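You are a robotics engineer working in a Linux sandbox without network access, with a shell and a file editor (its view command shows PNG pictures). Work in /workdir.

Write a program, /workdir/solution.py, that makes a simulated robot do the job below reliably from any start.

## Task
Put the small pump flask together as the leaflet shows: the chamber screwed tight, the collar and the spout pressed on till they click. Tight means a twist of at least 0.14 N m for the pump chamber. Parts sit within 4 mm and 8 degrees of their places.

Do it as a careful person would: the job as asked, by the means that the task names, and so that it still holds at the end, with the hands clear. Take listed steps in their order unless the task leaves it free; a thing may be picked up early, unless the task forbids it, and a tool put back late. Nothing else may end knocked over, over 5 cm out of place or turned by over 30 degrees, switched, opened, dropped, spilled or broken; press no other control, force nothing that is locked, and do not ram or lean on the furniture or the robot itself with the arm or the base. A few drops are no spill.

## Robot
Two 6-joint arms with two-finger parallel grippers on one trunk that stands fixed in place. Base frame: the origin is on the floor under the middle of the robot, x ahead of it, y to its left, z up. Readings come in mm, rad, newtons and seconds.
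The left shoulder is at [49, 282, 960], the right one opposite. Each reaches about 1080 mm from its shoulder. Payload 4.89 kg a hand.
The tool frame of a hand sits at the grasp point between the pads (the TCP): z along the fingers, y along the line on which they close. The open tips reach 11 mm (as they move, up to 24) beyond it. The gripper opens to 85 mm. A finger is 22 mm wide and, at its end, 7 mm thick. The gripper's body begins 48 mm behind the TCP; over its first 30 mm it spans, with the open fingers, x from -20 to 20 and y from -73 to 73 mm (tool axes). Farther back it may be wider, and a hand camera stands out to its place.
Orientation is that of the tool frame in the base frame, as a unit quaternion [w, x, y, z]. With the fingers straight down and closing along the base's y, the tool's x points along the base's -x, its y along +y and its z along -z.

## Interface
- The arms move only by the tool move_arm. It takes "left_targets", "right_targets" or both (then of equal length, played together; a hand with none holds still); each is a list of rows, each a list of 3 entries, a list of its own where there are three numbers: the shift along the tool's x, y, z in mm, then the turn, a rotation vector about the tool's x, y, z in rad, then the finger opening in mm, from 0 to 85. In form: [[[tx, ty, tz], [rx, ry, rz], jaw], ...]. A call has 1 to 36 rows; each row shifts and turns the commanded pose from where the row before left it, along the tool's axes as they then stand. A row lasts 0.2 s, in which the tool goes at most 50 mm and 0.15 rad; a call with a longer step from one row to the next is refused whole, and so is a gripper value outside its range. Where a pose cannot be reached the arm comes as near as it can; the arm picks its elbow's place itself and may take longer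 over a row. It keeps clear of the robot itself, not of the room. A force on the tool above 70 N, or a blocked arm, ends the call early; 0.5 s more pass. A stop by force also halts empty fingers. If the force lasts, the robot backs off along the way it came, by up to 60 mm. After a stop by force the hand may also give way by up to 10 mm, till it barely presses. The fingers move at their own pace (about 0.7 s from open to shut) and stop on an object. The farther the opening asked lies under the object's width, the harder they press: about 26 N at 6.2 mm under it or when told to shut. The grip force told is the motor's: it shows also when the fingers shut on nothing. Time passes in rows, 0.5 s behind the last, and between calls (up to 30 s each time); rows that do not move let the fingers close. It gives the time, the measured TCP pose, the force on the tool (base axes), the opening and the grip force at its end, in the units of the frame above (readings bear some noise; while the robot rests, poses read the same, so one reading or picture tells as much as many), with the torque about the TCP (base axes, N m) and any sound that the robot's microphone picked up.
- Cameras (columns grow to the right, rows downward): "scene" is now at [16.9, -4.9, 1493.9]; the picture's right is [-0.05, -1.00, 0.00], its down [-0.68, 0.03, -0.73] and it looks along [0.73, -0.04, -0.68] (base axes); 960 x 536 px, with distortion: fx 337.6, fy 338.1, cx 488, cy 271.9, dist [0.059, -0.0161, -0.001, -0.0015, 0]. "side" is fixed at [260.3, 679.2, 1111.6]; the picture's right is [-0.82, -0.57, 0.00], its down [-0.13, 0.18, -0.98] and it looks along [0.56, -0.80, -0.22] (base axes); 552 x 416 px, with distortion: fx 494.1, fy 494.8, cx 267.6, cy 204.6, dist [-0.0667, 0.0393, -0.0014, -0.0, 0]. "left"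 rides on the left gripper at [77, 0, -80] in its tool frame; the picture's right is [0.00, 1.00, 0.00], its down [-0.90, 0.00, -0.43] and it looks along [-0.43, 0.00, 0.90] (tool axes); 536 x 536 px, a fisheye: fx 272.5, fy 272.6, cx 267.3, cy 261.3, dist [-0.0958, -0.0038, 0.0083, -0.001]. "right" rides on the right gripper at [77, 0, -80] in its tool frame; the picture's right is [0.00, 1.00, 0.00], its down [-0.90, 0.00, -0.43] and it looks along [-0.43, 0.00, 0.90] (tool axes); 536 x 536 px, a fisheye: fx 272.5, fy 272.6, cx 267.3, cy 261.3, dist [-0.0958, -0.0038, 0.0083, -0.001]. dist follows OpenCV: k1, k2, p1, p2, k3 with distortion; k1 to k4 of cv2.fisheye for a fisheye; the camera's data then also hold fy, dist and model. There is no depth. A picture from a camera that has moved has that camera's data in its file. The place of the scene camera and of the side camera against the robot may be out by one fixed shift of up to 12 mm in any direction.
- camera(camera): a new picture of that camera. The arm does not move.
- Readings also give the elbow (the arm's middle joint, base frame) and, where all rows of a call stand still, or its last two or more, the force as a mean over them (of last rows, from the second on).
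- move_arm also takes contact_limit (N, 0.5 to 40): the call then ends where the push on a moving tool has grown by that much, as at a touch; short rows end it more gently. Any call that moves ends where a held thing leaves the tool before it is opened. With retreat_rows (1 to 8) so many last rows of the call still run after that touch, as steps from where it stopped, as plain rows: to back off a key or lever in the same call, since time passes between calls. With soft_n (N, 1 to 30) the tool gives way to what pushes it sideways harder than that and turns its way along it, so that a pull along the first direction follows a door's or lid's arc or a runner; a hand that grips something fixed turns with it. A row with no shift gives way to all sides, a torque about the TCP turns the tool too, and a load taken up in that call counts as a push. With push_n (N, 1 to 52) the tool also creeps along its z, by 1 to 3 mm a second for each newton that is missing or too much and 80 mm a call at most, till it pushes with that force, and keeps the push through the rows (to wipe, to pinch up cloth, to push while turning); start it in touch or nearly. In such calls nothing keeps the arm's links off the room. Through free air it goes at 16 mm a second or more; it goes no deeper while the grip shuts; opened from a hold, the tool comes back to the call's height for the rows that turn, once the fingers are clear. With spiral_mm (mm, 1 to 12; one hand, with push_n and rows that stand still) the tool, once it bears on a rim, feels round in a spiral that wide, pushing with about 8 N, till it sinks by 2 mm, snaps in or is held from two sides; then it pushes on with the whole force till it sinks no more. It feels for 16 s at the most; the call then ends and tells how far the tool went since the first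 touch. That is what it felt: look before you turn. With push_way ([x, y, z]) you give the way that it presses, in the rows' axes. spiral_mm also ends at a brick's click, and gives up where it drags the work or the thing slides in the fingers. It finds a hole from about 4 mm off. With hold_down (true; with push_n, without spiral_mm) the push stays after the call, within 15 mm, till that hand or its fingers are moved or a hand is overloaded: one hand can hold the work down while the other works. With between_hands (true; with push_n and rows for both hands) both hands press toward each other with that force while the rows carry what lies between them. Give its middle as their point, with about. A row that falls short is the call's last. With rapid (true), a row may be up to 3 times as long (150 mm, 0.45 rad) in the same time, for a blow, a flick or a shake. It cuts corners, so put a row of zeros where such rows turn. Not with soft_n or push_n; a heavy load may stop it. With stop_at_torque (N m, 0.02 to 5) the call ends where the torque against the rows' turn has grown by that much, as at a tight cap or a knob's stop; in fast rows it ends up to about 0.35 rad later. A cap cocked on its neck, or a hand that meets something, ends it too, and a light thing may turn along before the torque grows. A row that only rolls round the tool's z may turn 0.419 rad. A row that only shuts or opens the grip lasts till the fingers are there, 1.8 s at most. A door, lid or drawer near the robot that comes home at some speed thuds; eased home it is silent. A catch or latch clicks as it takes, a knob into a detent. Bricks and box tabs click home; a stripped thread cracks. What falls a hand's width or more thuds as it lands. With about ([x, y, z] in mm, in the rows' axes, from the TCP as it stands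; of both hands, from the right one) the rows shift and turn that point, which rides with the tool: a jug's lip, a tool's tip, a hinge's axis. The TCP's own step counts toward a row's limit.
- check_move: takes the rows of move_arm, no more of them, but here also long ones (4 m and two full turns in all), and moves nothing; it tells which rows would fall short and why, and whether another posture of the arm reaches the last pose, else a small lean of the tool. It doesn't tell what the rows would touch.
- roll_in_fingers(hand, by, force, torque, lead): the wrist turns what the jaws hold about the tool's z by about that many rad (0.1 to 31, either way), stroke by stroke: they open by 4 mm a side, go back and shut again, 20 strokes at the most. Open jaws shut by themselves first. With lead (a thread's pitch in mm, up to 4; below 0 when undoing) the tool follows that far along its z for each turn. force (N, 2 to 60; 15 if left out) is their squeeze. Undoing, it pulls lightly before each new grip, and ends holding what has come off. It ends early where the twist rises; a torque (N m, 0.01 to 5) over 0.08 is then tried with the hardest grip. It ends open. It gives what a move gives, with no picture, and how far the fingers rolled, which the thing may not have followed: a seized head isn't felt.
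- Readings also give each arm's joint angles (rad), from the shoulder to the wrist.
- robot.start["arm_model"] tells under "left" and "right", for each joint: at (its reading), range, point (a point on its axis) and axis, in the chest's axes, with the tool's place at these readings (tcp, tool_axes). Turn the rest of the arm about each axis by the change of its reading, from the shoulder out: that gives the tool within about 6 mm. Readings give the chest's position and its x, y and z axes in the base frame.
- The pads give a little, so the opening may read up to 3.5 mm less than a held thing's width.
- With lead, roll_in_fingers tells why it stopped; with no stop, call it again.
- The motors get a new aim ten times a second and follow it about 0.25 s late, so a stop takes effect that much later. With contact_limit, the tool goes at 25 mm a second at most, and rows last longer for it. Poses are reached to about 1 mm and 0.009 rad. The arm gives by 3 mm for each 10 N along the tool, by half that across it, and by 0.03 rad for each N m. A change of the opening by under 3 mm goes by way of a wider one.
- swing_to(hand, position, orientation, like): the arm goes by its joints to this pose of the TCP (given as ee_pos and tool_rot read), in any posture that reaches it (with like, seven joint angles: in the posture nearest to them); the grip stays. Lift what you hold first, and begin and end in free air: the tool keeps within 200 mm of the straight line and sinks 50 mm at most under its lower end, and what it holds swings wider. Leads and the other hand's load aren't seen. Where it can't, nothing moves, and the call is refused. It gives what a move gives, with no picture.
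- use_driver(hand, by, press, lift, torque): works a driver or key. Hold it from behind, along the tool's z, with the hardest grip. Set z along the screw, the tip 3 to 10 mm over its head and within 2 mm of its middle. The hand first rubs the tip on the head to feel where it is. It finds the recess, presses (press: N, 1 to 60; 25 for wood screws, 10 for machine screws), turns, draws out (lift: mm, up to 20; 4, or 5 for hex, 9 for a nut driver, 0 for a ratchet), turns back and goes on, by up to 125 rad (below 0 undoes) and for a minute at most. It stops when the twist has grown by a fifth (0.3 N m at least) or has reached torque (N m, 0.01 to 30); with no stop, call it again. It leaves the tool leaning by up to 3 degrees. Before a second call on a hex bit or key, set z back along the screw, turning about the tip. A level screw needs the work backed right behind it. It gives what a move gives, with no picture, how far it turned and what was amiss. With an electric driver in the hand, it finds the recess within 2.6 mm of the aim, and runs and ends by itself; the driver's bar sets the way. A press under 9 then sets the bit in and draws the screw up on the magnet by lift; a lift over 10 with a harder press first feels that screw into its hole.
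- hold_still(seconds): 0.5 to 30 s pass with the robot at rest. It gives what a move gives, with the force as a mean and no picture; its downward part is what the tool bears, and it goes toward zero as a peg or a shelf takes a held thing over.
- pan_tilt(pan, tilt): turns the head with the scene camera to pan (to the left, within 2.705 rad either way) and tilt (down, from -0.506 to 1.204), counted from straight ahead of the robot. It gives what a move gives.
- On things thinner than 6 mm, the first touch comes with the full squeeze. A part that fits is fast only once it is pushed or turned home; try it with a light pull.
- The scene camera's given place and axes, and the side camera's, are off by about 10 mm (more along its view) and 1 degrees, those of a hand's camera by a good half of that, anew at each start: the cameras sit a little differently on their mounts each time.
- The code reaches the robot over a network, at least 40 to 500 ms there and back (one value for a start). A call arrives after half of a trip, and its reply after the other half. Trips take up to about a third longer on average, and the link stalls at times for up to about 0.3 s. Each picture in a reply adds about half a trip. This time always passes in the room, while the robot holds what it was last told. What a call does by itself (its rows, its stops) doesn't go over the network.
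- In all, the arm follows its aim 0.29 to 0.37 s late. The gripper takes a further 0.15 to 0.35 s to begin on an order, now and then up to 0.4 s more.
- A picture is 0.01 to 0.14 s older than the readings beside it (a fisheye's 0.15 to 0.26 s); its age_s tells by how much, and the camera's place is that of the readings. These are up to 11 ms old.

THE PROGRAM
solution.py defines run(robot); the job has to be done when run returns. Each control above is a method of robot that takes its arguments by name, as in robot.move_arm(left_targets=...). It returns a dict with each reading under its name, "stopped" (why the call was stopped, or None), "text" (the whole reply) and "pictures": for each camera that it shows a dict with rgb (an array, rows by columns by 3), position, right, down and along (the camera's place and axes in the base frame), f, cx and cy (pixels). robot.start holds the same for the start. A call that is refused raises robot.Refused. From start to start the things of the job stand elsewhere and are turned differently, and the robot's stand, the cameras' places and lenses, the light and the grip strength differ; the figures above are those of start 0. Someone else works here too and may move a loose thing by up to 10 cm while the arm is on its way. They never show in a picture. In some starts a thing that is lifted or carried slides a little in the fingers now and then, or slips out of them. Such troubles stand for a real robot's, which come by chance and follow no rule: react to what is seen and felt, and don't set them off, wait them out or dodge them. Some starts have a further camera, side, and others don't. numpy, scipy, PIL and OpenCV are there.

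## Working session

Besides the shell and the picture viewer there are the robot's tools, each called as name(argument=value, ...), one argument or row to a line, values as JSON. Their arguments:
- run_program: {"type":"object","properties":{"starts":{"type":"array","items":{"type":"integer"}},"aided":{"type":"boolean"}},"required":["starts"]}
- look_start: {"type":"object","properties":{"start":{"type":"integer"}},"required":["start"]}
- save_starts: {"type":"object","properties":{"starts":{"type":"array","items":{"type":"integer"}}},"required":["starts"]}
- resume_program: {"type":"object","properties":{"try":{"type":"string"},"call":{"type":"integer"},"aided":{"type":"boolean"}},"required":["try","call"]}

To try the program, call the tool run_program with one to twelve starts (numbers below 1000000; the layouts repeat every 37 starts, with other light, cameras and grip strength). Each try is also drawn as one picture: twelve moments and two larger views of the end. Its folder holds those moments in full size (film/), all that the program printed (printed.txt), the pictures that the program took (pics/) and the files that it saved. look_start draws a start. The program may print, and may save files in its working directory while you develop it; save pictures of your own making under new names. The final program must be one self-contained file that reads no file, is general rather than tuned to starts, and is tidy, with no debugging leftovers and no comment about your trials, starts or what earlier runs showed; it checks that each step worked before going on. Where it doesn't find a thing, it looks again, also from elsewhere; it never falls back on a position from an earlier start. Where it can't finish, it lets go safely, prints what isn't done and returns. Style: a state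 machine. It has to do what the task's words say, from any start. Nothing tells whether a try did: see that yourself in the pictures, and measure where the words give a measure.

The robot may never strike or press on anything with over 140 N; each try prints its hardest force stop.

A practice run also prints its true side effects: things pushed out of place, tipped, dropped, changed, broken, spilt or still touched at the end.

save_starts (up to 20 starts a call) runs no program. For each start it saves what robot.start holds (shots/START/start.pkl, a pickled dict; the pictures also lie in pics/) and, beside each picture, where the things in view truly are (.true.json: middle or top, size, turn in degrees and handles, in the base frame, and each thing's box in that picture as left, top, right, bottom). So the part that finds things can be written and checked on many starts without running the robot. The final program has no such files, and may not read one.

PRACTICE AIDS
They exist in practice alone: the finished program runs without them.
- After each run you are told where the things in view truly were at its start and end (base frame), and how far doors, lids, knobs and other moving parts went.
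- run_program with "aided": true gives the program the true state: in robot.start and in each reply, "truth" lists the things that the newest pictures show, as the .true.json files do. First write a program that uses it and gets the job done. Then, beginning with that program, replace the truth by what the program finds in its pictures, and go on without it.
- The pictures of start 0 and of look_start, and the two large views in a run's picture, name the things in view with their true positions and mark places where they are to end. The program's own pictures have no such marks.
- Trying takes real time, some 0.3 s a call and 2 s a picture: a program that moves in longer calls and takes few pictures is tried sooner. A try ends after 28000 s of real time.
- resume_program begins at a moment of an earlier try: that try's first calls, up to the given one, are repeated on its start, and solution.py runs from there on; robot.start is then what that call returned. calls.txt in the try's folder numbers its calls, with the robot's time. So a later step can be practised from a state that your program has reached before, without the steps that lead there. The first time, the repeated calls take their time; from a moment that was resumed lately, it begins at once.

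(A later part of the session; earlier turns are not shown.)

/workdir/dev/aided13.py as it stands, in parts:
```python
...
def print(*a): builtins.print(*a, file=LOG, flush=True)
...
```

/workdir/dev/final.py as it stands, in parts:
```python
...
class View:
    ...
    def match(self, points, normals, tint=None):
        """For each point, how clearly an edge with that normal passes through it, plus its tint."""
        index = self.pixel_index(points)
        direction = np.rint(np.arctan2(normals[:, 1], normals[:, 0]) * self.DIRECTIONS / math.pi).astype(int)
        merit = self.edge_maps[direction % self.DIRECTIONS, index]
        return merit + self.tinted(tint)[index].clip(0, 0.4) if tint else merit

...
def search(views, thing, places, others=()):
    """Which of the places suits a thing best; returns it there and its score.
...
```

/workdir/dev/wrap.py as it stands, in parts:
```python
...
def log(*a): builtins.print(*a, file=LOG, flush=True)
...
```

run_program(
  starts=[114,116,43,121,122,123,124,125,126,127,128,129],
  aided=true,
)

```text
start 114: the program ran to its end; ended at 643 s after 313 calls; force stops 0; side effects: none; picture: runs/028_start114/film.png
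truly, at the start (base frame, mm): small pump flask middle [815.0, -12.0, 817.0], turned -97.0 degrees; neck gasket middle [764.0, 109.0, 747.0], turned -89.0 degrees; short siphon middle [875.0, 263.0, 827.0], turned -65.0 degrees; air valve middle [749.0, 207.0, 756.0], turned -106.0 degrees; pump spring middle [695.0, -94.0, 757.0], turned -60.0 degrees; pump bellows middle [854.0, -132.0, 760.0], turned -93.0 degrees; red plunger middle [700.0, -227.0, 752.0], turned -92.0 degrees; pump chamber middle [904.0, 154.0, 764.0], turned -76.0 degrees; top collar middle [875.0, -208.0, 751.0], turned -92.0 degrees; flask spout middle [698.0, 5.0, 751.0], turned -153.0 degrees; wooden valve holder middle [749.0, 207.0, 748.0], turned -106.0 degrees
truly, at the end (base frame, mm): small pump flask middle [815.0, -11.0, 817.0], turned -102.0 degrees; neck gasket middle [819.0, 6.0, 891.0], turned -99.0 degrees; short siphon middle [819.0, 7.0, 843.0], turned -88.0 degrees; air valve middle [819.0, 7.0, 916.0], turned -118.0 degrees; pump spring middle [820.0, 7.0, 924.0], turned -59.0 degrees; pump bellows middle [819.0, 6.0, 926.0], turned -127.0 degrees; red plunger middle [820.0, 7.0, 954.0], turned -79.0 degrees; pump chamber middle [819.0, 7.0, 907.0], turned 89.0 degrees; top collar middle [819.0, 7.0, 943.0], turned -76.0 degrees; flask spout middle [757.0, 21.0, 891.0], turned -104.0 degrees; wooden valve holder middle [749.0, 207.0, 748.0], turned -106.0 degrees; new seal middle [780.0, 440.0, 744.0], turned 180.0 degrees; black thumb nut middle [745.0, 530.0, 747.0], turned 180.0 degrees; wooden siphon holder middle [875.0, 263.0, 770.0], turned -65.0 degrees
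The flask is together.

start 116: the program ran to its end; ended at 664 s after 315 calls; force stops 0; side effects: none; picture: runs/028_start116/film.png
truly, at the start (base frame, mm): small pump flask middle [813.0, -14.0, 817.0], turned -92.0 degrees; neck gasket middle [706.0, 122.0, 747.0], turned -76.0 degrees; short siphon middle [868.0, 229.0, 827.0], turned -122.0 degrees; air valve middle [708.0, 228.0, 756.0], turned -120.0 degrees; pump spring middle [710.0, -126.0, 757.0], turned -99.0 degrees; pump bellows middle [811.0, -168.0, 760.0], turned -59.0 degrees; red plunger middle [702.0, -211.0, 752.0], turned -79.0 degrees; pump chamber middle [866.0, 120.0, 764.0], turned -100.0 degrees; top collar middle [916.0, -196.0, 751.0], turned -81.0 degrees; flask spout middle [692.0, 34.0, 751.0], turned -174.0 degrees; wooden valve holder middle [708.0, 228.0, 748.0], turned -120.0 degrees; wooden siphon holder middle [868.0, 229.0, 770.0], turned -122.0 degrees; new seal middle [780.0, 440.0, 744.0], turned 180.0 degrees
truly, at the end (base frame, mm): small pump flask middle [804.0, -5.0, 817.0], turned -106.0 degrees; neck gasket middle [809.0, 14.0, 891.0], turned -93.0 degrees; short siphon middle [809.0, 14.0, 843.0], turned -150.0 degrees; air valve middle [810.0, 14.0, 916.0], turned -135.0 degrees; pump spring middle [811.0, 13.0, 924.0], turned -93.0 degrees; pump bellows middle [810.0, 13.0, 926.0], turned -47.0 degrees; red plunger middle [810.0, 13.0, 954.0], turned -65.0 degrees; pump chamber middle [809.0, 13.0, 907.0], turned 86.0 degrees; top collar middle [809.0, 13.0, 943.0], turned -65.0 degrees; flask spout middle [748.0, 32.0, 891.0], turned -109.0 degrees; wooden valve holder middle [709.0, 230.0, 748.0], turned -120.0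 degrees; new seal middle [780.0, 440.0, 744.0], turned 180.0 degrees; black thumb nut middle [745.0, 530.0, 747.0], turned 180.0 degrees; wooden siphon holder middle [868.0, 229.0, 770.0], turned -122.0 degrees
The flask is together.

start 43: the program ran to its end; ended at 808 s after 362 calls; force stops 0; side effects: none; picture: runs/028_start43/film.png
truly, at the start (base frame, mm): small pump flask middle [868.0, 3.0, 817.0], turned -85.0 degrees; neck gasket middle [744.0, 107.0, 747.0], turned -66.0 degrees; short siphon middle [878.0, 261.0, 827.0], turned -105.0 degrees; air valve middle [782.0, 201.0, 756.0], turned -111.0 degrees; pump spring middle [695.0, -157.0, 757.0], turned -80.0 degrees; pump bellows middle [809.0, -141.0, 760.0], turned -83.0 degrees; red plunger middle [736.0, -242.0, 752.0], turned -106.0 degrees; pump chamber middle [873.0, 163.0, 764.0], turned -110.0 degrees; top collar middle [907.0, -133.0, 751.0], turned -86.0 degrees; flask spout middle [717.0, -44.0, 751.0], turned -141.0 degrees; wooden valve holder middle [782.0, 201.0, 748.0], turned -111.0 degrees
truly, at the end (base frame, mm): small pump flask middle [867.0, 0.0, 817.0], turned -92.0 degrees; neck gasket middle [868.0, 18.0, 891.0], turned -73.0 degrees; short siphon middle [868.0, 19.0, 843.0], turned -127.0 degrees; air valve middle [868.0, 18.0, 916.0], turned -121.0 degrees; pump spring middle [869.0, 18.0, 924.0], turned -75.0 degrees; pump bellows middle [868.0, 18.0, 926.0], turned -73.0 degrees; red plunger middle [868.0, 18.0, 954.0], turned -92.0 degrees; pump chamber middle [868.0, 19.0, 907.0], turned 55.0 degrees; top collar middle [868.0, 19.0, 943.0], turned -92.0 degrees; flask spout middle [804.0, 21.0, 891.0], turned -91.0 degrees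; new seal middle [780.0, 440.0, 744.0], turned 180.0 degrees; wooden valve holder middle [782.0, 201.0, 748.0], turned -111.0 degrees; black thumb nut middle [745.0, 530.0, 747.0], turned 180.0 degrees; wooden siphon holder middle [879.0, 261.0, 770.0], turned -105.0 degrees; brass ring nut middle [920.0, 380.0, 746.0], turned 180.0 degrees
The flask is together.

start 121: the program ran to its end; ended at 1192 s after 462 calls; force stops 0; side effects: pf collar on the floor; picture: runs/028_start121/film.png
truly, at the start (base frame, mm): small pump flask middle [843.0, -8.0, 817.0], turned -87.0 degrees; neck gasket middle [723.0, 119.0, 747.0], turned -120.0 degrees; short siphon middle [834.0, 253.0, 827.0], turned -122.0 degrees; air valve middle [740.0, 208.0, 756.0], turned -124.0 degrees; pump spring middle [710.0, -151.0, 757.0], turned -91.0 degrees; pump bellows middle [793.0, -135.0, 760.0], turned -99.0 degrees; red plunger middle [769.0, -234.0, 752.0], turned -119.0 degrees; pump chamber middle [863.0, 129.0, 764.0], turned -106.0 degrees; top collar middle [860.0, -225.0, 751.0], turned -88.0 degrees; flask spout middle [716.0, -16.0, 751.0], turned -153.0 degrees; wooden valve holder middle [740.0, 208.0, 748.0], turned -124.0 degrees; wooden siphon holder middle [834.0, 253.0, 770.0], turned -122.0 degrees; new seal middle [780.0, 440.0, 744.0], turned 180.0 degrees
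truly, at the end (base frame, mm): small pump flask middle [840.0, -9.0, 817.0], turned -102.0 degrees; neck gasket middle [844.0, 9.0, 891.0], turned -135.0 degrees; short siphon middle [844.0, 9.0, 843.0], turned -153.0 degrees; air valve middle [844.0, 9.0, 916.0], turned -134.0 degrees; pump spring middle [845.0, 9.0, 924.0], turned -75.0 degrees; pump bellows middle [844.0, 9.0, 926.0], turned -93.0 degrees; red plunger middle [844.0, 9.0, 954.0], turned -105.0 degrees; pump chamber middle [844.0, 9.0, 907.0], turned 81.0 degrees; top collar middle [-76.0, -455.0, 11.0], turned -99.0 degrees; flask spout middle [716.0, -16.0, 751.0], turned -153.0 degrees; wooden valve holder middle [740.0, 208.0, 748.0], turned -124.0 degrees; new seal middle [780.0, 440.0, 744.0], turned 180.0 degrees; wooden siphon holder middle [834.0, 253.0, 770.0], turned -122.0 degrees; black thumb nut middle [745.0, 530.0, 747.0], turned 180.0 degrees
Not fitted: collar, spout

start 122: the program ran to its end; ended at 780 s after 357 calls; force stops 0; side effects: none; picture: runs/028_start122/film.png
truly, at the start (base frame, mm): small pump flask middle [823.0, -9.0, 817.0], turned -81.0 degrees; neck gasket middle [705.0, 126.0, 747.0], turned -70.0 degrees; short siphon middle [848.0, 259.0, 827.0], turned -67.0 degrees; air valve middle [762.0, 200.0, 756.0], turned -78.0 degrees; pump spring middle [720.0, -64.0, 757.0], turned -71.0 degrees; pump bellows middle [805.0, -143.0, 760.0], turned -74.0 degrees; red plunger middle [704.0, -202.0, 752.0], turned -88.0 degrees; pump chamber middle [848.0, 147.0, 764.0], turned -73.0 degrees; top collar middle [860.0, -223.0, 751.0], turned -102.0 degrees; flask spout middle [692.0, 39.0, 751.0], turned -168.0 degrees
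truly, at the end (base frame, mm): small pump flask middle [892.0, -71.0, 817.0], turned -88.0 degrees; neck gasket middle [892.0, -53.0, 891.0], turned -70.0 degrees; short siphon middle [892.0, -53.0, 843.0], turned -95.0 degrees; air valve middle [892.0, -53.0, 916.0], turned -90.0 degrees; pump spring middle [891.0, -53.0, 924.0], turned -75.0 degrees; pump bellows middle [890.0, -52.0, 926.0], turned -70.0 degrees; red plunger middle [891.0, -52.0, 954.0], turned -81.0 degrees; pump chamber middle [891.0, -53.0, 907.0], turned 87.0 degrees; top collar middle [891.0, -53.0, 943.0], turned -94.0 degrees; flask spout middle [828.0, -54.0, 891.0], turned -90.0 degrees; wooden valve holder middle [762.0, 200.0, 748.0], turned -78.0 degrees; new seal middle [780.0, 440.0, 744.0], turned 180.0 degrees; black thumb nut middle [745.0, 530.0, 747.0], turned 180.0 degrees; wooden siphon holder middle [848.0, 259.0, 770.0], turned -67.0 degrees
The flask is together.

start 123: the program ran to its end; ended at 806 s after 312 calls; force stops 0; side effects: none; picture: runs/028_start123/film.png
truly, at the start (base frame, mm): small pump flask middle [866.0, -1.0, 817.0], turned -103.0 degrees; neck gasket middle [747.0, 70.0, 747.0], turned -68.0 degrees; short siphon middle [878.0, 220.0, 827.0], turned -102.0 degrees; air valve middle [772.0, 240.0, 756.0], turned -89.0 degrees; pump spring middle [755.0, -137.0, 757.0], turned -82.0 degrees; pump bellows middle [822.0, -132.0, 760.0], turned -94.0 degrees; red plunger middle [772.0, -209.0, 752.0], turned -101.0 degrees; pump chamber middle [856.0, 130.0, 764.0], turned -93.0 degrees; top collar middle [938.0, -163.0, 751.0], turned -94.0 degrees; flask spout middle [722.0, -58.0, 751.0], turned 153.0 degrees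; wooden valve holder middle [772.0, 240.0, 748.0], turned -89.0 degrees; new seal middle [780.0, 440.0, 744.0], turned 180.0 degrees; wooden siphon holder middle [878.0, 220.0, 770.0], turned -102.0 degrees; black thumb nut middle [745.0, 530.0, 747.0], turned 180.0 degrees
truly, at the end (base frame, mm): small pump flask middle [867.0, -3.0, 817.0], turned -107.0 degrees; neck gasket middle [872.0, 15.0, 891.0], turned -73.0 degrees; short siphon middle [872.0, 15.0, 843.0], turned -120.0 degrees; air valve middle [872.0, 16.0, 916.0], turned -101.0 degrees; pump spring middle [873.0, 15.0, 924.0], turned -76.0 degrees; pump bellows middle [873.0, 16.0, 926.0], turned -87.0 degrees; red plunger middle [873.0, 15.0, 954.0], turned -89.0 degrees; pump chamber middle [872.0, 15.0, 907.0], turned 106.0 degrees; top collar middle [872.0, 15.0, 943.0], turned -82.0 degrees; flask spout middle [811.0, 33.0, 891.0], turned -106.0 degrees; wooden valve holder middle [772.0, 240.0, 748.0], turned -89.0 degrees; new seal middle [780.0, 440.0, 744.0], turned 180.0 degrees; black thumb nut middle [745.0, 530.0, 747.0], turned 180.0 degrees; wooden siphon holder middle [878.0, 220.0, 770.0], turned -102.0 degrees; brass ring nut middle [920.0, 380.0, 746.0], turned 180.0 degrees
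The flask is together.

start 124: the program ran to its end; ended at 714 s after 343 calls; force stops 0; side effects: none; picture: runs/028_start124/film.png
truly, at the start (base frame, mm): small pump flask middle [864.0, -1.0, 817.0], turned -85.0 degrees; neck gasket middle [695.0, 84.0, 747.0], turned -109.0 degrees; short siphon middle [883.0, 260.0, 827.0], turned -108.0 degrees; air valve middle [729.0, 192.0, 756.0], turned -103.0 degrees; pump spring middle [748.0, -92.0, 757.0], turned -73.0 degrees; pump bellows middle [866.0, -135.0, 760.0], turned -78.0 degrees; red plunger middle [767.0, -247.0, 752.0], turned -97.0 degrees; pump chamber middle [885.0, 133.0, 764.0], turned -95.0 degrees; top collar middle [894.0, -229.0, 751.0], turned -94.0 degrees; flask spout middle [748.0, 6.0, 751.0], turned 179.0 degrees; wooden valve holder middle [729.0, 192.0, 748.0], turned -103.0 degrees
truly, at the end (base frame, mm): small pump flask middle [861.0, 0.0, 817.0], turned -88.0 degrees; neck gasket middle [861.0, 18.0, 891.0], turned -109.0 degrees; short siphon middle [860.0, 19.0, 843.0], turned -129.0 degrees; air valve middle [860.0, 18.0, 916.0], turned -111.0 degrees; pump spring middle [860.0, 19.0, 924.0], turned -70.0 degrees; pump bellows middle [861.0, 19.0, 926.0], turned -70.0 degrees; red plunger middle [861.0, 18.0, 954.0], turned -82.0 degrees; pump chamber middle [861.0, 18.0, 907.0], turned 106.0 degrees; top collar middle [861.0, 18.0, 943.0], turned -78.0 degrees; flask spout middle [797.0, 16.0, 891.0], turned -88.0 degrees; wooden valve holder middle [729.0, 191.0, 748.0], turned -103.0 degrees; new seal middle [780.0, 440.0, 744.0], turned 180.0 degrees; black thumb nut middle [745.0, 530.0, 747.0], turned 180.0 degrees; wooden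 siphon holder middle [883.0, 260.0, 770.0], turned -108.0 degrees
The flask is together.

start 125: the program ran to its end; ended at 748 s after 340 calls; force stops 0; side effects: none; picture: runs/028_start125/film.png
truly, at the start (base frame, mm): small pump flask middle [840.0, -10.0, 817.0], turned -103.0 degrees; neck gasket middle [689.0, 137.0, 747.0], turned -92.0 degrees; short siphon middle [876.0, 227.0, 827.0], turned -71.0 degrees; air valve middle [726.0, 213.0, 756.0], turned -69.0 degrees; pump spring middle [686.0, -150.0, 757.0], turned -63.0 degrees; pump bellows middle [816.0, -152.0, 760.0], turned -85.0 degrees; red plunger middle [702.0, -219.0, 752.0], turned -98.0 degrees; pump chamber middle [843.0, 126.0, 764.0], turned -84.0 degrees; top collar middle [857.0, -236.0, 751.0], turned -81.0 degrees; flask spout middle [716.0, 37.0, 751.0], turned -140.0 degrees; wooden valve holder middle [726.0, 213.0, 748.0], turned -69.0 degrees
truly, at the end (base frame, mm): small pump flask middle [837.0, -9.0, 817.0], turned -107.0 degrees; neck gasket middle [843.0, 9.0, 891.0], turned -115.0 degrees; short siphon middle [842.0, 9.0, 843.0], turned -96.0 degrees; air valve middle [842.0, 9.0, 916.0], turned -79.0 degrees; pump spring middle [843.0, 9.0, 924.0], turned -52.0 degrees; pump bellows middle [842.0, 9.0, 926.0], turned -74.0 degrees; red plunger middle [843.0, 9.0, 954.0], turned -87.0 degrees; pump chamber middle [842.0, 9.0, 907.0], turned 99.0 degrees; top collar middle [842.0, 9.0, 943.0], turned -66.0 degrees; flask spout middle [781.0, 28.0, 891.0], turned -107.0 degrees; wooden valve holder middle [726.0, 213.0, 748.0], turned -69.0 degrees; new seal middle [780.0, 440.0, 744.0], turned 180.0 degrees; black thumb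 nut middle [745.0, 530.0, 747.0], turned 180.0 degrees; wooden siphon holder middle [876.0, 227.0, 770.0], turned -71.0 degrees
The flask is together.

start 126: the program ran to its end; ended at 683 s after 340 calls; force stops 0; side effects: none; picture: runs/028_start126/film.png
truly, at the start (base frame, mm): small pump flask middle [819.0, -8.0, 817.0], turned -89.0 degrees; neck gasket middle [696.0, 120.0, 747.0], turned -86.0 degrees; short siphon middle [856.0, 273.0, 827.0], turned -93.0 degrees; air valve middle [726.0, 204.0, 756.0], turned -72.0 degrees; pump spring middle [729.0, -59.0, 757.0], turned -74.0 degrees; pump bellows middle [830.0, -145.0, 760.0], turned -106.0 degrees; red plunger middle [722.0, -198.0, 752.0], turned -103.0 degrees; pump chamber middle [860.0, 121.0, 764.0], turned -112.0 degrees; top collar middle [917.0, -218.0, 751.0], turned -119.0 degrees; flask spout middle [687.0, 41.0, 751.0], turned -159.0 degrees; wooden valve holder middle [726.0, 204.0, 748.0], turned -72.0 degrees
truly, at the end (base frame, mm): small pump flask middle [817.0, -5.0, 817.0], turned -92.0 degrees; neck gasket middle [818.0, 14.0, 891.0], turned -64.0 degrees; short siphon middle [819.0, 14.0, 843.0], turned -114.0 degrees; air valve middle [819.0, 14.0, 916.0], turned -80.0 degrees; pump spring middle [819.0, 15.0, 924.0], turned -74.0 degrees; pump bellows middle [818.0, 14.0, 926.0], turned -95.0 degrees; red plunger middle [818.0, 14.0, 954.0], turned -92.0 degrees; pump chamber middle [818.0, 14.0, 907.0], turned 89.0 degrees; top collar middle [818.0, 14.0, 943.0], turned -103.0 degrees; flask spout middle [755.0, 17.0, 891.0], turned -95.0 degrees; wooden valve holder middle [727.0, 204.0, 748.0], turned -72.0 degrees; new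 seal middle [780.0, 440.0, 744.0], turned 180.0 degrees; black thumb nut middle [745.0, 530.0, 747.0], turned 180.0 degrees; wooden siphon holder middle [856.0, 273.0, 770.0], turned -93.0 degrees
The flask is together.

start 127: the program ran to its end; ended at 915 s after 378 calls; force stops 0; side effects: none; picture: runs/028_start127/film.png
truly, at the start (base frame, mm): small pump flask middle [838.0, -7.0, 817.0], turned -83.0 degrees; neck gasket middle [719.0, 143.0, 747.0], turned -79.0 degrees; short siphon middle [863.0, 253.0, 827.0], turned -79.0 degrees; air valve middle [705.0, 209.0, 756.0], turned -100.0 degrees; pump spring middle [808.0, -192.0, 757.0], turned -100.0 degrees; pump bellows middle [866.0, -147.0, 760.0], turned -91.0 degrees; red plunger middle [710.0, -204.0, 752.0], turned -119.0 degrees; pump chamber middle [824.0, 159.0, 764.0], turned -114.0 degrees; top collar middle [908.0, -233.0, 751.0], turned -83.0 degrees; flask spout middle [737.0, -39.0, 751.0], turned -168.0 degrees; wooden valve holder middle [705.0, 209.0, 748.0], turned -100.0 degrees
truly, at the end (base frame, mm): small pump flask middle [838.0, -9.0, 817.0], turned -92.0 degrees; neck gasket middle [839.0, 10.0, 891.0], turned -55.0 degrees; short siphon middle [839.0, 10.0, 843.0], turned -52.0 degrees; air valve middle [839.0, 10.0, 916.0], turned -55.0 degrees; pump spring middle [838.0, 10.0, 924.0], turned -91.0 degrees; pump bellows middle [838.0, 9.0, 926.0], turned -80.0 degrees; red plunger middle [838.0, 9.0, 954.0], turned -109.0 degrees; pump chamber middle [838.0, 9.0, 907.0], turned 50.0 degrees; top collar middle [838.0, 9.0, 943.0], turned -67.0 degrees; flask spout middle [775.0, 11.0, 891.0], turned -92.0 degrees; wooden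 valve holder middle [705.0, 209.0, 748.0], turned -100.0 degrees; new seal middle [780.0, 440.0, 744.0], turned 180.0 degrees; black thumb nut middle [745.0, 530.0, 747.0], turned 180.0 degrees; wooden siphon holder middle [863.0, 253.0, 770.0], turned -79.0 degrees
The flask is together.

start 128: the program ran to its end; ended at 746 s after 311 calls; force stops 0; side effects: none; picture: runs/028_start128/film.png
truly, at the start (base frame, mm): small pump flask middle [834.0, -9.0, 817.0], turned -101.0 degrees; neck gasket middle [720.0, 126.0, 747.0], turned -101.0 degrees; short siphon middle [847.0, 259.0, 827.0], turned -110.0 degrees; air valve middle [747.0, 255.0, 756.0], turned -92.0 degrees; pump spring middle [705.0, -117.0, 757.0], turned -74.0 degrees; pump bellows middle [840.0, -136.0, 760.0], turned -85.0 degrees; red plunger middle [707.0, -198.0, 752.0], turned -109.0 degrees; pump chamber middle [864.0, 135.0, 764.0], turned -83.0 degrees; top collar middle [841.0, -216.0, 751.0], turned -101.0 degrees; flask spout middle [698.0, 11.0, 751.0], turned 176.0 degrees; wooden valve holder middle [747.0, 255.0, 748.0], turned -92.0 degrees; wooden siphon holder middle [847.0, 260.0, 770.0], turned -110.0 degrees
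truly, at the end (base frame, mm): small pump flask middle [833.0, -6.0, 817.0], turned -103.0 degrees; neck gasket middle [838.0, 13.0, 891.0], turned -107.0 degrees; short siphon middle [837.0, 13.0, 843.0], turned -130.0 degrees; air valve middle [837.0, 13.0, 916.0], turned -106.0 degrees; pump spring middle [838.0, 12.0, 924.0], turned -71.0 degrees; pump bellows middle [837.0, 12.0, 926.0], turned -92.0 degrees; red plunger middle [837.0, 12.0, 954.0], turned -99.0 degrees; pump chamber middle [837.0, 12.0, 907.0], turned 117.0 degrees; top collar middle [837.0, 12.0, 943.0], turned -87.0 degrees; flask spout middle [775.0, 26.0, 891.0], turned -101.0 degrees; wooden valve holder middle [747.0, 255.0, 748.0], turned -92.0 degrees; new seal middle [780.0, 440.0, 744.0], turned 180.0 degrees; black thumb nut middle [745.0, 530.0, 747.0], turned 180.0 degrees; wooden siphon holder middle [847.0, 260.0, 770.0], turned -110.0 degrees
The flask is together.

start 129: the program ran to its end; ended at 752 s after 330 calls; force stops 0; side effects: none; picture: runs/028_start129/film.png
truly, at the start (base frame, mm): small pump flask middle [887.0, 1.0, 817.0], turned -83.0 degrees; neck gasket middle [776.0, 71.0, 747.0], turned -83.0 degrees; short siphon middle [876.0, 250.0, 827.0], turned -104.0 degrees; air valve middle [789.0, 187.0, 756.0], turned -85.0 degrees; pump spring middle [785.0, -103.0, 757.0], turned -106.0 degrees; pump bellows middle [822.0, -169.0, 760.0], turned -103.0 degrees; red plunger middle [747.0, -239.0, 752.0], turned -108.0 degrees; pump chamber middle [883.0, 138.0, 764.0], turned -126.0 degrees; top collar middle [903.0, -231.0, 751.0], turned -95.0 degrees; flask spout middle [711.0, -5.0, 751.0], turned 178.0 degrees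; wooden valve holder middle [789.0, 187.0, 748.0], turned -85.0 degrees; wooden siphon holder middle [876.0, 250.0, 770.0], turned -104.0 degrees; new seal middle [780.0, 440.0, 744.0], turned 180.0 degrees
truly, at the end (base frame, mm): small pump flask middle [888.0, 4.0, 817.0], turned -82.0 degrees; neck gasket middle [886.0, 22.0, 891.0], turned -80.0 degrees; short siphon middle [887.0, 22.0, 843.0], turned -118.0 degrees; air valve middle [886.0, 22.0, 916.0], turned -92.0 degrees; pump spring middle [887.0, 22.0, 924.0], turned -102.0 degrees; pump bellows middle [886.0, 22.0, 926.0], turned -95.0 degrees; red plunger middle [886.0, 23.0, 954.0], turned -95.0 degrees; pump chamber middle [886.0, 22.0, 907.0], turned 62.0 degrees; top collar middle [886.0, 22.0, 943.0], turned -79.0 degrees; flask spout middle [823.0, 14.0, 891.0], turned -83.0 degrees; new seal middle [780.0, 440.0, 744.0], turned 180.0 degrees; wooden valve holder middle [789.0, 187.0, 748.0], turned -85.0 degrees; black thumb nut middle [745.0, 530.0, 747.0], turned 180.0 degrees; wooden siphon holder middle [876.0, 250.0, 770.0], turned -104.0 degrees
The flask is together.
```

```bash
cd /workdir; cp -r src src_v28; grep NOTE runs/028_*/log.txt | grep -v together | cut -c9-150; awk '/== grasp collar/,0' runs/028_start121/log.txt | head -32 | cut -c1-150
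```

```text
_start121/log.txt:NOTE collar: it slipped out of the fingers
_start121/log.txt:NOTE collar: it does not lie where it was looked for
_start121/log.txt:NOTE collar: it is not on the flask
_start121/log.txt:NOTE collar: it does not lie where it was looked for
_start121/log.txt:NOTE collar: it is not on the flask
_start121/log.txt:NOTE collar: neither hand reaches it
_start121/log.txt:NOTE collar: neither hand reaches it
_start121/log.txt:NOTE collar: it lies farther off
_start121/log.txt:NOTE collar: neither hand reaches it
_start121/log.txt:NOTE collar: it lies farther off
_start121/log.txt:NOTE collar: it lies farther off
_start121/log.txt:NOTE collar: neither hand reaches it
_start121/log.txt:NOTE collar: neither hand reaches it
_start121/log.txt:NOTE collar: neither hand reaches it
_start121/log.txt:NOTE collar: it lies farther off
_start121/log.txt:NOTE Not fitted: collar, spout
_start122/log.txt:NOTE [13] MOVED flask [823.0, -9.0, 817.0] -81.0 -> [890.0, -70.0, 817.0] -79.0 0
_start122/log.txt:NOTE gasket: the flask is not where it was
_start122/log.txt:NOTE [95] MOVED gasket [819.0, 10.0, 989.0] -60.0 -> [737.0, 236.0, 1028.0] -33.0 20
_start122/log.txt:NOTE [98] MOVED gasket [737.0, 236.0, 1028.0] -33.0 -> [811.0, 170.0, 941.0] 28.0 15
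_start122/log.txt:NOTE [101] MOVED gasket [811.0, 170.0, 941.0] 28.0 -> [805.0, 143.0, 943.0] -51.0 0
_start122/log.txt:NOTE [105] MOVED gasket [805.0, 143.0, 943.0] -51.0 -> [811.0, 105.0, 941.0] -122.0 15
_start122/log.txt:NOTE collar: it is not home
_start124/log.txt:NOTE spout: it is not home
_start125/log.txt:NOTE spring: the fingers did not get hold of it
_start126/log.txt:NOTE [144] MOVED chamber [860.0, 121.0, 764.0] -112.0 -> [801.0, 107.0, 764.0] -112.0 0
_start126/log.txt:NOTE chamber: the chamber is not where it was
_start127/log.txt:NOTE bellows: it did not go in
_start127/log.txt:NOTE bellows: it did not go in
_start129/log.txt:NOTE spout: it is not home
_start43/log.txt:NOTE spring: it is not home
== grasp collar @263
  #264 [631] r 8r contact [854.1, -227.2, 796.6] y14 p20 F [ 0.1 -0.2 -0.3] Tz 0.01 w 71.7  
  #265 [635] r 13r contact [855.0, -226.6, 765.7] y13 p20 F [-0.1 -0.2 -0.2] Tz 0.01 w 71.7  
  #266 [637] r 3r  [855.0, -226.7, 765.8] y13 p20 F [ 0.1 -0.1  0. ] Tz 0.0 w 57.0  
  #267 pic 061_collar_grasp
  #268 [640] r 7r  [855.4, -226.6, 780.8] y13 p20 F [ 0.  -0.2  0.1] Tz -0.01 w 57.0  
  #269 [642] r 5r  [854.9, -226.7, 826.8] y13 p20 F [-0.3  0.  -1.9] Tz 0.0 w 57.0  
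   -> flask err [0.3 0.1 0. ] y0 collar err [0.7 1.  0. ] cpu 0
== carry collar @269
  #271 [647] r 10r  [853.7, -226.9, 1025.2] y14 p20 F [-0.3 -0.4  0.4] Tz 0.0 w 0.0 the held thing left the tool; the comman {'heard': 'thud, thud'}
   -> flask err [0.3 0.1 0. ] y0 cpu 0
NOTE collar: it slipped out of the fingers
== recover collar @271
  #272 [649] r 3r  [853.7, -226.8, 1025.2] y14 p20 F [-0.1 -0.1 -0.1] Tz 0.01 w 10.2  
  #273 [653] r 15r contact [852.9, -227.0, 1070.1] y14 p20 F [ 0.6 -0.6 -1.1] Tz 0.02 w 10.2  
== examine collar @273
  #274 [656] r 11r  [854.5, -227.1, 1023.7] y-37 p20 F [ 0.2 -0.3 -0.1] Tz -0.02 w 84.9  
  #275 [664] r 36r contact [854.6, -226.9, 843.3] y-36 p20 F [-0.6 -0.4  0. ] Tz 0.01 w 84.9  
  #276 [667] r 8r contact [854.6, -227.0, 814.1] y-36 p20 F [ 0.1 -0.   0.1] Tz 0.0 w 84.9  
  #277 pic 062_collar_examine
  #278 [670] r 11r  [853.8, -225.9, 1023.1] y-36 p20 F [ 0.1 -0.6  0.2] Tz 0.0 w 84.9  
  #279 [674] r 11r  [853.4, -227.1, 1024.7] y13 p21 F [0.  0.1 0.3] Tz 0.0 w 84.9  
  #280 [682] r 36r contact [854.1, -226.0, 844.5] y13 p20 F [-0.1 -0.1 -0.9] Tz -0.02 w 84.9  
  #281 [684] r 8r contact [854.3, -226.1, 814.8] y13 p20 F [ 0.   0.2 -0.1] Tz -0.02 w 84.9  
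  #282 pic 063_collar_examine
  #283 [688] r 11r  [854.0, -226.2, 1024.5] y13 p20 F [-0.8  0.4 -0.6] Tz 0.0 w 84.9  
  #284 [692] r 11r  [853.8, -226.9, 1023.7] y64 p20 F [-0.1  0.   0.2] Tz -0.02 w 84.9  
  #285 [700] r 36r contact [853.9, -227.4, 844.2] y64 p20 F [0.3 0.2 0.4] Tz 0.0 w 84.9  
  #286 [702] r 8r contact [854.2, -227.2, 813.9] y64 p20 F [-0.2  0.1 -0.3] Tz 0.04 w 84.9  
  #287 pic 064_collar_examine
     seek collar 0.07 [ 823.6 -110.5  740. ] y0 
     seek collar 0.12 [ 884.  -129.3  769. ] y165 axis [-1.   0.3  0. ]
```

```bash
cd /workdir; for s in 124 129; do echo "### $s"; awk '/== aim spout/,0' runs/028_start$s/log.txt | grep -v "^  #.* pic\|^  #.*contact.*  $" | cut -c1-210 | head -48; done
```

```text
### 124
== aim spout @316
  #317 [658] r 4r  [790.9, 13.6, 1031.5] y3 p20 F [ 0.1  0.1 -0. ] Tz -0.01 w 20.7  
     seek flask 0.48 [861.1  18.5 740. ] y-177 
   -> flask err [ 0.1 -0.   0. ] y-0 spout err [ 0.2 -0.6  0. ] y-1 cpu 0
== insert spout @321
  #322 [672] r 21r contact [806.3, 15.6, 911.2] y4 p20 F [ 0.4 -1.6  0.3] Tz -0.01 w 20.7 the force on the tool changed by as much {'heard': 'snap'}
== release spout @322
  #323 [674] r 3r  [805.2, 16.6, 912.4] y4 p20 F [ 0.2 -0.1 -0.3] Tz 0.0 w 29.6  {'heard': 'pop'}
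  #324 [677] r 9r  [806.1, 17.6, 962.1] y4 p20 F [ 0.2 -0.1  0.1] Tz 0.0 w 29.6  
== check spout @324
     seek flask 0.46 [860.7  18.3 740. ] y-177 
     seek spout 0.31 [817.7  16.5 880. ] y-175 
     seek spout 0.40 [817.   16.1 881. ] y-179 
   -> flask err [ 0.4 -0.2  0. ] y1 spout err [ 0.5 -0.7  6. ] y-1 tilt 8 TRUE [-43.9  -1.8 135. ] 8 flask yaw -88.0 cpu 1
NOTE spout: it is not home
== recover spout @325
== approach spout @326
   plan right [806.2  15.9 912.7] y1 p20 cost 42
  #328 [682] r 1r  [805.8, 17.4, 1024.0] y4 p20 F [-0.1  0.6 -0.1] Tz 0.0 w 29.6  
  #329 [684] r 3r  [806.7, 16.4, 1024.4] y1 p20 F [ 0.2 -0.4 -0.1] Tz 0.01 w 29.6  
     seek spout 0.37 [814.9  15.7 881. ] y-179 
   -> flask err [ 0.4 -0.2  0. ] y1 spout err [ 0.9 -1.1  6. ] y-2 tilt 8 cpu 2
== descend spout @330
     seek spout 0.40 [816.8  16.1 881. ] y-179 
   -> flask err [ 0.4 -0.2  0. ] y1 spout err [ 0.3 -0.6  6. ] y-1 tilt 8 cpu 2
== grasp spout @332
  #335 [698] r 3r  [806.3, 15.8, 911.3] y0 p20 F [-0.1  0.2  0.4] Tz 0.03 w 21.2  
   -> flask err [ 0.4 -0.2  0. ] y1 spout err [0.4 0.4 6. ] y-1 tilt 8 cpu 0
== insert spout @336
  #337 [700] r 9r contact [806.1, 15.7, 910.5] y0 p20 F [0.8 0.8 1.1] Tz 0.01 w 21.2 the force on the tool changed by as much 
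  #338 [703] r 3r push_n,push_wa,spiral_ [806.5, 16.5, 908.8] y0 p21 F [0.1 0.6 7.8] Tz 0.01 w 20.7 it sank and bears again, or is held from {'the right tool went since the first touch': [0.5, 0.6, -1.3], 'hear
== release spout @338
  #339 [705] r 3r  [806.5, 16.5, 908.7] y0 p21 F [ 0.2 -0.1  0.3] Tz -0.01 w 30.1  
  #340 [708] r 9r  [806.5, 16.5, 958.9] y0 p21 F [-0.1 -0.3 -0.2] Tz 0.01 w 30.1  
== check spout @340
     seek flask 0.49 [860.6  18.4 740. ] y-177 
     seek spout 0.31 [817.2  16.3 880. ] y-177 
   -> flask err [ 0.2 -0.   0. ] y1 TRUE [-42.9  -1.8 140. ] 0 flask yaw -88.0 cpu 0
== finish  @341
  #342 [710] r 4r  [806.6, 17.2, 1023.4] y0 p21 F [-0.6  0.  -0.1] Tz -0.03 w 30.1  
  #343 [714] r 16r  [599.3, -328.7, 1061.4] y0 p10 F [-0.5 -0.4  0. ] Tz 0.01 w 30.1  
NOTE The flask is together.
### 129
== aim spout @303
  #304 [693] l 4r  [818.2, 14.3, 1032.8] y7 p20 F [ 0.2  0.4 -0.2] Tz 0.0 w 20.7  
     seek flask 0.39 [886.6  21.7 740. ] y-173 
   -> flask err [-0.2 -0.7  0. ] y0 spout err [-0.   0.2 -0.2] y0 cpu 0
== insert spout @308
  #309 [708] l 20r contact [833.9, 15.7, 912.9] y6 p20 F [ 2.3  1.5 -1.1] Tz 0.06 w 20.7 the force on the tool changed by as much {'heard': 'snap'}
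== release spout @309
  #310 [710] l 3r  [833.9, 15.4, 913.5] y6 p20 F [ 0.   0.3 -0.4] Tz -0.01 w 29.5  {'heard': 'pop'}
  #311 [712] l 9r  [832.9, 15.3, 964.5] y6 p20 F [0.1 0.1 0. ] Tz -0.01 w 29.5  
== check spout @311
     seek flask 0.48 [886.3  22.2 740. ] y-173 
     seek spout 0.29 [844.   16.7 880. ] y-175 
     seek spout 0.32 [843.   16.5 881. ] y-172 
   -> flask err [ 0.9 -0.2  0. ] y-1 spout err [0.6 0.  6. ] y1 tilt 8 TRUE [-43.1  -5.8 135. ] 8 flask yaw -82.0 cpu 1
NOTE spout: it is not home
== recover spout @312
== approach spout @313
   plan left [832.3  15.  912.7] y8 p20 cost 44
  #315 [719] l 1r  [833.1, 15.2, 1024.4] y6 p20 F [0.  1.1 0. ] Tz 0.01 w 29.5  
  #316 [720] l 3r  [833.2, 15.2, 1024.4] y8 p20 F [ 0.2  0.1 -0. ] Tz 0.0 w 29.5  
     seek spout 0.31 [842.   16.5 881. ] y-173 
   -> flask err [ 0.9 -0.2  0. ] y-1 spout err [-0.3 -0.   6. ] y0 tilt 8 cpu 2
== descend spout @317
     seek spout 0.37 [842.8  16.5 881. ] y-174 
   -> flask err [ 0.9 -0.2  0. ] y-1 spout err [0.4 0.  6. ] y-1 tilt 8 cpu 1
== grasp spout @319
  #322 [735] l 3r  [831.6, 15.7, 913.1] y6 p20 F [ 0.1 -0.   0.4] Tz 0.04 w 21.0  
   -> flask err [ 0.9 -0.2  0. ] y-1 spout err [1.7 0.4 6. ] y-1 tilt 7 cpu 0
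== insert spout @323
  #324 [737] l 9r contact [831.5, 15.6, 912.2] y6 p20 F [-0.1 -0.9  1.9] Tz 0.01 w 21.0 the force on the tool changed by as much 
  #325 [741] l 3r push_n,push_wa,spiral_ [832.2, 15.1, 911.1] y6 p21 F [-0.8 -1.   8. ] Tz 0.01 w 21.0 it sank and bears again, or is held from {'the left tool went since the first touch': [1.0, -0.8, -0.9], 'h
== release spout @325
  #326 [743] l 3r  [832.2, 15.1, 911.1] y6 p21 F [ 0.  -0.1  0.3] Tz 0.01 w 30.5  
  #327 [746] l 9r  [833.4, 16.9, 961.4] y6 p21 F [ 0.1 -0.3  0. ] Tz 0.01 w 30.5  
== check spout @327
     seek flask 0.46 [886.3  22.1 740. ] y-173 
     seek spout 0.36 [843.1  16.4 880. ] y-172 
   -> flask err [ 0.9 -0.2  0. ] y-1 TRUE [-42.1  -5.8 140. ] 0 flask yaw -82.0 cpu 0
== finish  @328
  #329 [748] l 4r  [832.6, 15.8, 1023.5] y6 p21 F [-0.3  0.4  0.4] Tz 0.0 w 30.5  
  #330 [752] l 16r  [598.9, 330.5, 1062.6] y-0 p10 F [-0.7  0.7 -0.1] Tz 0.01 w 30.5  
NOTE The flask is together.
```

```bash
cd /workdir; F='^  #.* pic\|^  #.*contact.*  $'; echo "### 122"; awk '/== aim collar/,/== approach spout/' runs/028_start122/log.txt | grep -v "$F" | cut -c1-210 | head -42; echo "### 43";  awk '/== aim spring/,/== recover spring/' runs/028_start43/log.txt | grep -v "$F" | cut -c1-190 | head -22; echo "### 127"; awk '/== check spring/,/== approach plunger/' runs/028_start127/log.txt | grep -v "$F" | grep -v "r  \[" | cut -c1-210
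```

```text
### 122
== aim collar @303
  #304 [649] r 3r  [886.4, -55.9, 1027.0] y24 p19 F [-0.1  0.  -0.4] Tz 0.0 w 57.9  
     seek flask 0.40 [891.4 -52.6 740. ] y-178 
   -> flask err [ 0.1 -0.   0. ] y-0 collar err [ 0.2  0.3 -0.2] cpu 0
== insert collar @308
  #309 [661] r 36r contact [887.6, -55.6, 976.0] y24 p20 F [0.1 0.7 2.1] Tz -0.02 w 57.9 the force on the tool changed by as much 
  #310 [679] r 3r push_n,push_wa,spiral_ [885.1, -54.9, 968.3] y23 p20 F [ 0.1 -0.4  7.8] Tz -0.01 w 57.5  {'the right tool went since the first touch': [-2.4, 0.3, -6.0]}
  #311 [680] r 3r push_n,push_wa [884.0, -53.8, 958.6] y24 p20 F [-1.2 -1.8  6. ] Tz -0.03 w 57.5  
== release collar @311
  #312 [683] r 3r  [883.6, -53.8, 958.6] y24 p20 F [ 0.2 -0.2  0.2] Tz 0.01 w 66.9  
  #313 [686] r 9r  [884.3, -53.8, 1002.6] y24 p20 F [ 0.1  0.1 -0.3] Tz 0.0 w 66.9  
== check collar @313
     seek flask 0.32 [891.5 -52.4 740. ] y-178 
     seek collar 0.37 [888.8 -51.1 932. ] y-178 
     seek collar 0.29 [887.3 -52.6 935. ] y-178 
   -> flask err [0.1 0.1 0. ] y-0 collar err [-1.7 -1.6  3. ] TRUE [ -2.4   1.5 192. ] 0 flask yaw -88.0 cpu 0
NOTE collar: it is not home
== recover collar @314
== approach collar @315
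   plan right [882.5 -54.7 961.3] y24 p20 cost 41
  #317 [692] r 3r  [883.2, -54.3, 1023.6] y24 p20 F [ 0.3  0.1 -0.3] Tz 0.03 w 66.9  
     seek collar 0.29 [887.6 -52.4 935. ] y-178 
   -> flask err [0.1 0.1 0. ] y-0 collar err [-1.4 -1.4  3. ] cpu 0
== descend collar @318
     seek collar 0.30 [887.2 -52.5 935. ] y-178 
   -> flask err [0.1 0.1 0. ] y-0 collar err [-1.8 -1.5  3. ] cpu 0
== grasp collar @320
  #323 [702] r 3r  [882.0, -53.9, 960.7] y24 p20 F [ 0.1 -0.   0.2] Tz 0.0 w 57.5  
   -> flask err [0.1 0.1 0. ] y-0 collar err [-2.7 -1.4  3. ] cpu 0
== insert collar @324
  #325 [704] r 11r contact [883.2, -55.0, 960.8] y24 p20 F [ 1.7 -1.2  1.6] Tz -0.01 w 57.5 the force on the tool changed by as much {'heard': 'snap'}
== release collar @325
  #326 [706] r 3r  [883.0, -54.1, 960.6] y24 p20 F [ 0.4 -0.7  0.2] Tz 0.02 w 66.9  
  #327 [709] r 9r  [882.6, -54.2, 1010.3] y24 p20 F [-0.1 -0.1 -0.3] Tz 0.0 w 66.9  
== check collar @327
     seek flask 0.37 [891.1 -52.3 740. ] y-178 
     seek collar 0.37 [890.8 -52.4 932. ] y-178 
   -> flask err [-0.2  0.2  0. ] y-0 TRUE [ -0.4  -0.5 192. ] 0 flask yaw -88.0 cpu 0
== approach spout @328
### 43
== aim spring @202
  #203 [462] r 3r  [863.2, 16.0, 1012.8] y29 p20 F [ 0.1 -0.3  0. ] Tz 0.0 w 23.4  
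     seek flask 0.40 [867.8  19.2 740. ] y178 
   -> flask err [0.1 0.7 0. ] y-0 spring err [-0.1  0.1 -0.1] cpu 0
== insert spring @207
  #208 [474] r 28r contact [863.9, 16.2, 951.1] y29 p20 F [-0.4  0.   1.6] Tz -0.02 w 23.4 the force on the tool changed by as much 
== release spring @208
  #209 [477] r 3r  [864.2, 16.7, 950.7] y29 p20 F [ 0.2 -0.1 -0.1] Tz 0.01 w 30.6  
  #210 [481] r 9r  [864.9, 16.8, 1000.2] y29 p20 F [0.1 0.2 0. ] Tz 0.03 w 32.4  
== check spring @210
     seek flask 0.42 [867.7  19.1 740. ] y178 
     seek spring 0.36 [870.5  20.9 906. ] y178 
     seek spring 0.40 [868.   19.3 907. ] y178 
   -> flask err [0.  0.6 0. ] y-0 spring err [-2.  -0.7  1. ] TRUE [  2.4   1.5 166. ] 0 flask yaw -92.0 cpu 0
NOTE spring: it is not home
== recover spring @211
== aim spring @249
  #250 [563] l 3r  [862.7, 20.9, 1014.0] y-26 p20 F [-0.1  0.1  0.1] Tz 0.01 w 23.8  
     seek flask 0.40 [867.7  19.2 740. ] y177 
   -> flask err [0.  0.7 0. ] y-1 spring err [-0.5  0.4 -1.7] cpu 0
== insert spring @254
  #255 [576] l 27r contact [864.5, 20.3, 951.1] y-27 p20 F [ 0.5 -0.2  0.5] Tz -0.04 w 23.8 the force on the tool changed by as much 
### 127
== check spring @208
     seek flask 0.36 [838.3   9.2 740. ] y179 
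     seek spring 0.31 [839.8   8.7 906. ] y179 
   -> flask err [-0.  -0.3  0. ] y-0 TRUE [  2.7  -0.5 166. ] 0 flask yaw -91.0 cpu 0
== approach bellows @209
   plan right [ 860.2 -149.3  787.9] y19 p20 cost 38
     seek bellows 0.56 [ 866.3 -147.7  740. ] y-0 
   -> flask err [-0.  -0.3  0. ] y-0 bellows err [ 0.3 -0.7  0. ] cpu 0
== descend bellows @212
     seek bellows 0.49 [ 866.2 -147.4  740. ] y-0 
   -> flask err [-0.  -0.3  0. ] y-0 bellows err [ 0.2 -0.4  0. ] cpu 0
== grasp bellows @214
   -> flask err [-0.  -0.3  0. ] y-0 bellows err [0.1 0.1 0.4] cpu 0
== carry bellows @220
     seek flask 0.35 [838.2   9.3 740. ] y178 
   -> flask err [-0.1 -0.2  0. ] y-1 bellows err [-0.2  0.9  0.1] cpu 0
== aim bellows @224
     seek flask 0.37 [838.6   9.4 740. ] y178 
   -> flask err [ 0.3 -0.1  0. ] y-1 bellows err [-0.3 -0.   0.6] cpu 0
== insert bellows @229
  #230 [551] r 36r contact [832.2, 7.0, 989.0] y29 p20 F [-0.9 -1.   0.9] Tz -0.01 w 48.6 the force on the tool changed by as much 
  #231 [553] r 3r push_n,push_wa [832.2, 6.9, 988.8] y29 p20 F [ 0.1 -0.3  3.3] Tz 0.01 w 48.6  
  #232 [560] r 3r push_n,push_wa,spiral_ [832.8, 8.8, 977.2] y29 p20 F [-0.1 -0.9  5. ] Tz -0.01 w 48.6 it sank and bears again, or is held from {'the right tool went since the first touch': [0.9, 2.0, -11.4]}
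NOTE bellows: it did not go in
== recover bellows @232
== carry bellows @233
     seek flask 0.33 [838.4   9.2 740. ] y178 
   -> flask err [ 0.1 -0.3  0. ] y-1 bellows err [1.5 1.3 2.5] tilt 6 cpu 0
== aim bellows @236
     seek flask 0.30 [838.1   9.7 740. ] y178 
   -> flask err [-0.2  0.2  0. ] y-1 bellows err [0.1 0.4 0.1] tilt 1 cpu 0
== insert bellows @241
  #242 [578] r 36r contact [834.0, 6.8, 989.0] y29 p15 F [-0.6 -0.2 -0.7] Tz 0.02 w 48.6 the force on the tool changed by as much 
  #243 [580] r 3r push_n,push_wa [834.3, 7.1, 989.1] y29 p15 F [0.1 0.2 3.6] Tz 0.0 w 48.6  
  #244 [586] r 3r push_n,push_wa,spiral_ [834.0, 9.1, 976.9] y29 p14 F [-0.3 -0.   4.7] Tz 0.02 w 48.6 it sank and bears again, or is held from {'the right tool went since the first touch': [-0.2, 2.0, -12.0]}
NOTE bellows: it did not go in
== recover bellows @244
== carry bellows @245
     seek flask 0.31 [838.6   9.3 740. ] y178 
   -> flask err [ 0.3 -0.2  0. ] y-1 bellows err [2.5 1.8 4.4] tilt 7 cpu 0
== set_down bellows @248
  #252 [611] r 19r contact [862.1, -147.3, 788.2] y19 p8 F [ 0.1  0.5 -0.3] Tz 0.06 w 48.6 the force on the tool changed by as much 
   -> flask err [ 0.3 -0.2  0. ] y-1 bellows err [ 2.2 -0.4  0. ] cpu 0
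== approach bellows @254
   plan right [ 860.7 -149.3  787.9] y19 p20 cost 38
     seek bellows 0.53 [ 865.1 -147.7  740. ] y-0 
   -> flask err [ 0.3 -0.2  0. ] y-1 bellows err [ 1.1 -0.7  0. ] cpu 0
== descend bellows @258
     seek bellows 0.49 [ 864.3 -147.4  740. ] y-0 
   -> flask err [ 0.3 -0.2  0. ] y-1 bellows err [ 0.3 -0.4  0. ] cpu 0
== grasp bellows @260
   -> flask err [ 0.3 -0.2  0. ] y-1 bellows err [ 0.4 -0.5 -0.1] cpu 0
== carry bellows @266
     seek flask 0.33 [838.5   9.5 740. ] y178 
   -> flask err [ 0.2 -0.   0. ] y-1 bellows err [ 0.4  0.9 -0.3] cpu 0
== aim bellows @270
     seek flask 0.36 [838.3   9.2 740. ] y178 
   -> flask err [-0.  -0.3  0. ] y-1 bellows err [-0.3  0.5  0.8] cpu 0
== insert bellows @275
  #276 [666] r 36r contact [833.0, 6.8, 955.5] y29 p20 F [-0.1 -0.4  1.7] Tz 0.02 w 48.8 the force on the tool changed by as much 
== release bellows @276
== check bellows @278
     seek flask 0.38 [838.6   9.4 740. ] y178 
     seek bellows 0.57 [838.6  10.5 906. ] y178 
   -> flask err [ 0.3 -0.1  0. ] y-1 TRUE [ -0.3   0.5 166. ] 0 flask yaw -91.0 cpu 0
== approach plunger @279
```

```bash
cd /workdir; cat > dev/st.py <<'E'
import glob,re,collections,sys,numpy as np,math
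np.set_printoptions(precision=1,suppress=True,linewidth=200)
D=collections.defaultdict(list)
for f in sorted(sum([glob.glob(f'runs/{a}*/log.txt') for a in sys.argv[1:]],[])):
    st=None
    for l in open(f):
        if l.startswith('=='):
            st=l.split()[1:3]
            if st[0]=='insert': pushes=0
        m=re.match(r'  #.*\] y(-?\d+) p',l)
        if m and st[0]=='insert': yaw=math.radians(int(m[1])); pushes+='push_n' in l; R=np.array([[math.cos(yaw),math.sin(yaw)],[-math.sin(yaw),math.cos(yaw)]])
        if l.startswith('   ->') and st[0]=='aim':
            e=[np.array(x.split(),float) for x in re.findall(r'err \[([^]]*)\]',l)]; aim=e[0][:2]-e[1][:2]
        m=re.search(r'TRUE \[([^]]*)\]',l)
        if m and st[0]=='check' and st[1]!='spout':
            t=np.array(m[1].split(),float)[:2]
            if abs(t).max()<6: D[st[1]].append([*R@aim,*R@t,pushes])
for n,v in D.items():
    v=np.array(v); print('%-8s'%n,len(v),'aim',v[:,:2].mean(0),'+-',v[:,:2].std(0),'end',v[:,2:4].mean(0),'+-',v[:,2:4].std(0),'max',np.sort(np.hypot(*v[:,2:4].T))[-4:],'pushes',np.bincount(v[:,4].astype(int)))
print(np.array(D['spring'])[:,:4].T)
E
python dev/st.py 022 027 028
```

```text
gasket   36 aim [-0.4  0. ] +- [0.6 0.4] end [-0.2 -0.1] +- [0.5 0.4] max [0.9 0.9 0.9 1.2] pushes [15  9 12]
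siphon   35 aim [-1.7  0.1] +- [4.1 0.6] end [ 0.1 -0. ] +- [0.7 0.7] max [1.5 1.5 1.5 1.5] pushes [14  5 16]
chamber  35 aim [-0.  0.] +- [1.  0.3] end [ 0.  -0.1] +- [0.4 0.4] max [0.8 0.9 0.9 0.9] pushes [24  6  5]
valve    34 aim [-0.4  0. ] +- [0.8 0.7] end [-0.4  0. ] +- [0.7 0.7] max [1.5 1.5 1.5 1.6] pushes [22  1 11]
spring   36 aim [ 1.1 -0.2] +- [0.9 0.5] end [ 1.1 -0.2] +- [1.  1.1] max [2.8 2.8 3.  3.1] pushes [25  0 11]
bellows  34 aim [-0.  -0.1] +- [0.8 0.4] end [ 0.1 -0.1] +- [0.7 0.6] max [1.6 1.6 1.7 1.8] pushes [25  0  9]
plunger  34 aim [-0. -0.] +- [0.5 0.4] end [-0.3 -0.2] +- [0.8 0.6] max [1.5 1.6 1.6 1.8] pushes [34]
collar   34 aim [-0.  -0.2] +- [0.6 0.5] end [-0.2 -0. ] +- [0.5 0.5] max [0.8 0.9 1.  2.8] pushes [27  6  1]
[[ 1.5  1.9  1.6  2.6  1.   0.2  0.2 -0.2  0.4  1.5  2.2  1.5  1.5  0.7  1.9  0.1 -0.6  0.9  1.5 -0.7  0.9  1.5  2.7  2.9  1.8  0.9  1.6  0.9 -0.3  0.5  1.4  1.3  1.   1.3  0.5  0.3]
 [ 0.  -0.7 -1.2 -0.8  0.2 -0.2 -0.   0.2  0.5  0.2 -0.6 -0.6 -0.4 -1.1 -0.1 -0.7  0.5 -0.  -0.5 -1.   0.1  0.4 -0.2 -0.8 -0.7 -0.  -0.1  0.3 -0.3  0.2 -1.2 -0.3  0.3 -0.5  0.4  0.5]
 [ 2.4  0.3  1.3  0.9  0.7  2.  -0.2 -0.2  0.6  1.6  1.7  2.1  2.7  2.7 -2.3  0.5  0.8  1.1  1.3 -1.3  0.4  1.1  1.8  1.6  1.   1.   0.8  0.7 -0.1  1.2  1.8  2.1  0.7  1.   2.8  1.5]
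 [-1.8  1.4 -1.1  2.4 -0.4 -0.4 -0.4 -0.4 -0.9  1.7 -0.2  2.3 -0.7  0.2 -1.1 -2.3 -0.7  0.9 -1.1 -0.9  0.5  0.4  0.3 -0.9 -1.4 -0.7  0.2 -0.   0.6  0.8 -1.6 -1.7 -0.4 -1.   0.1  0.2]]
```

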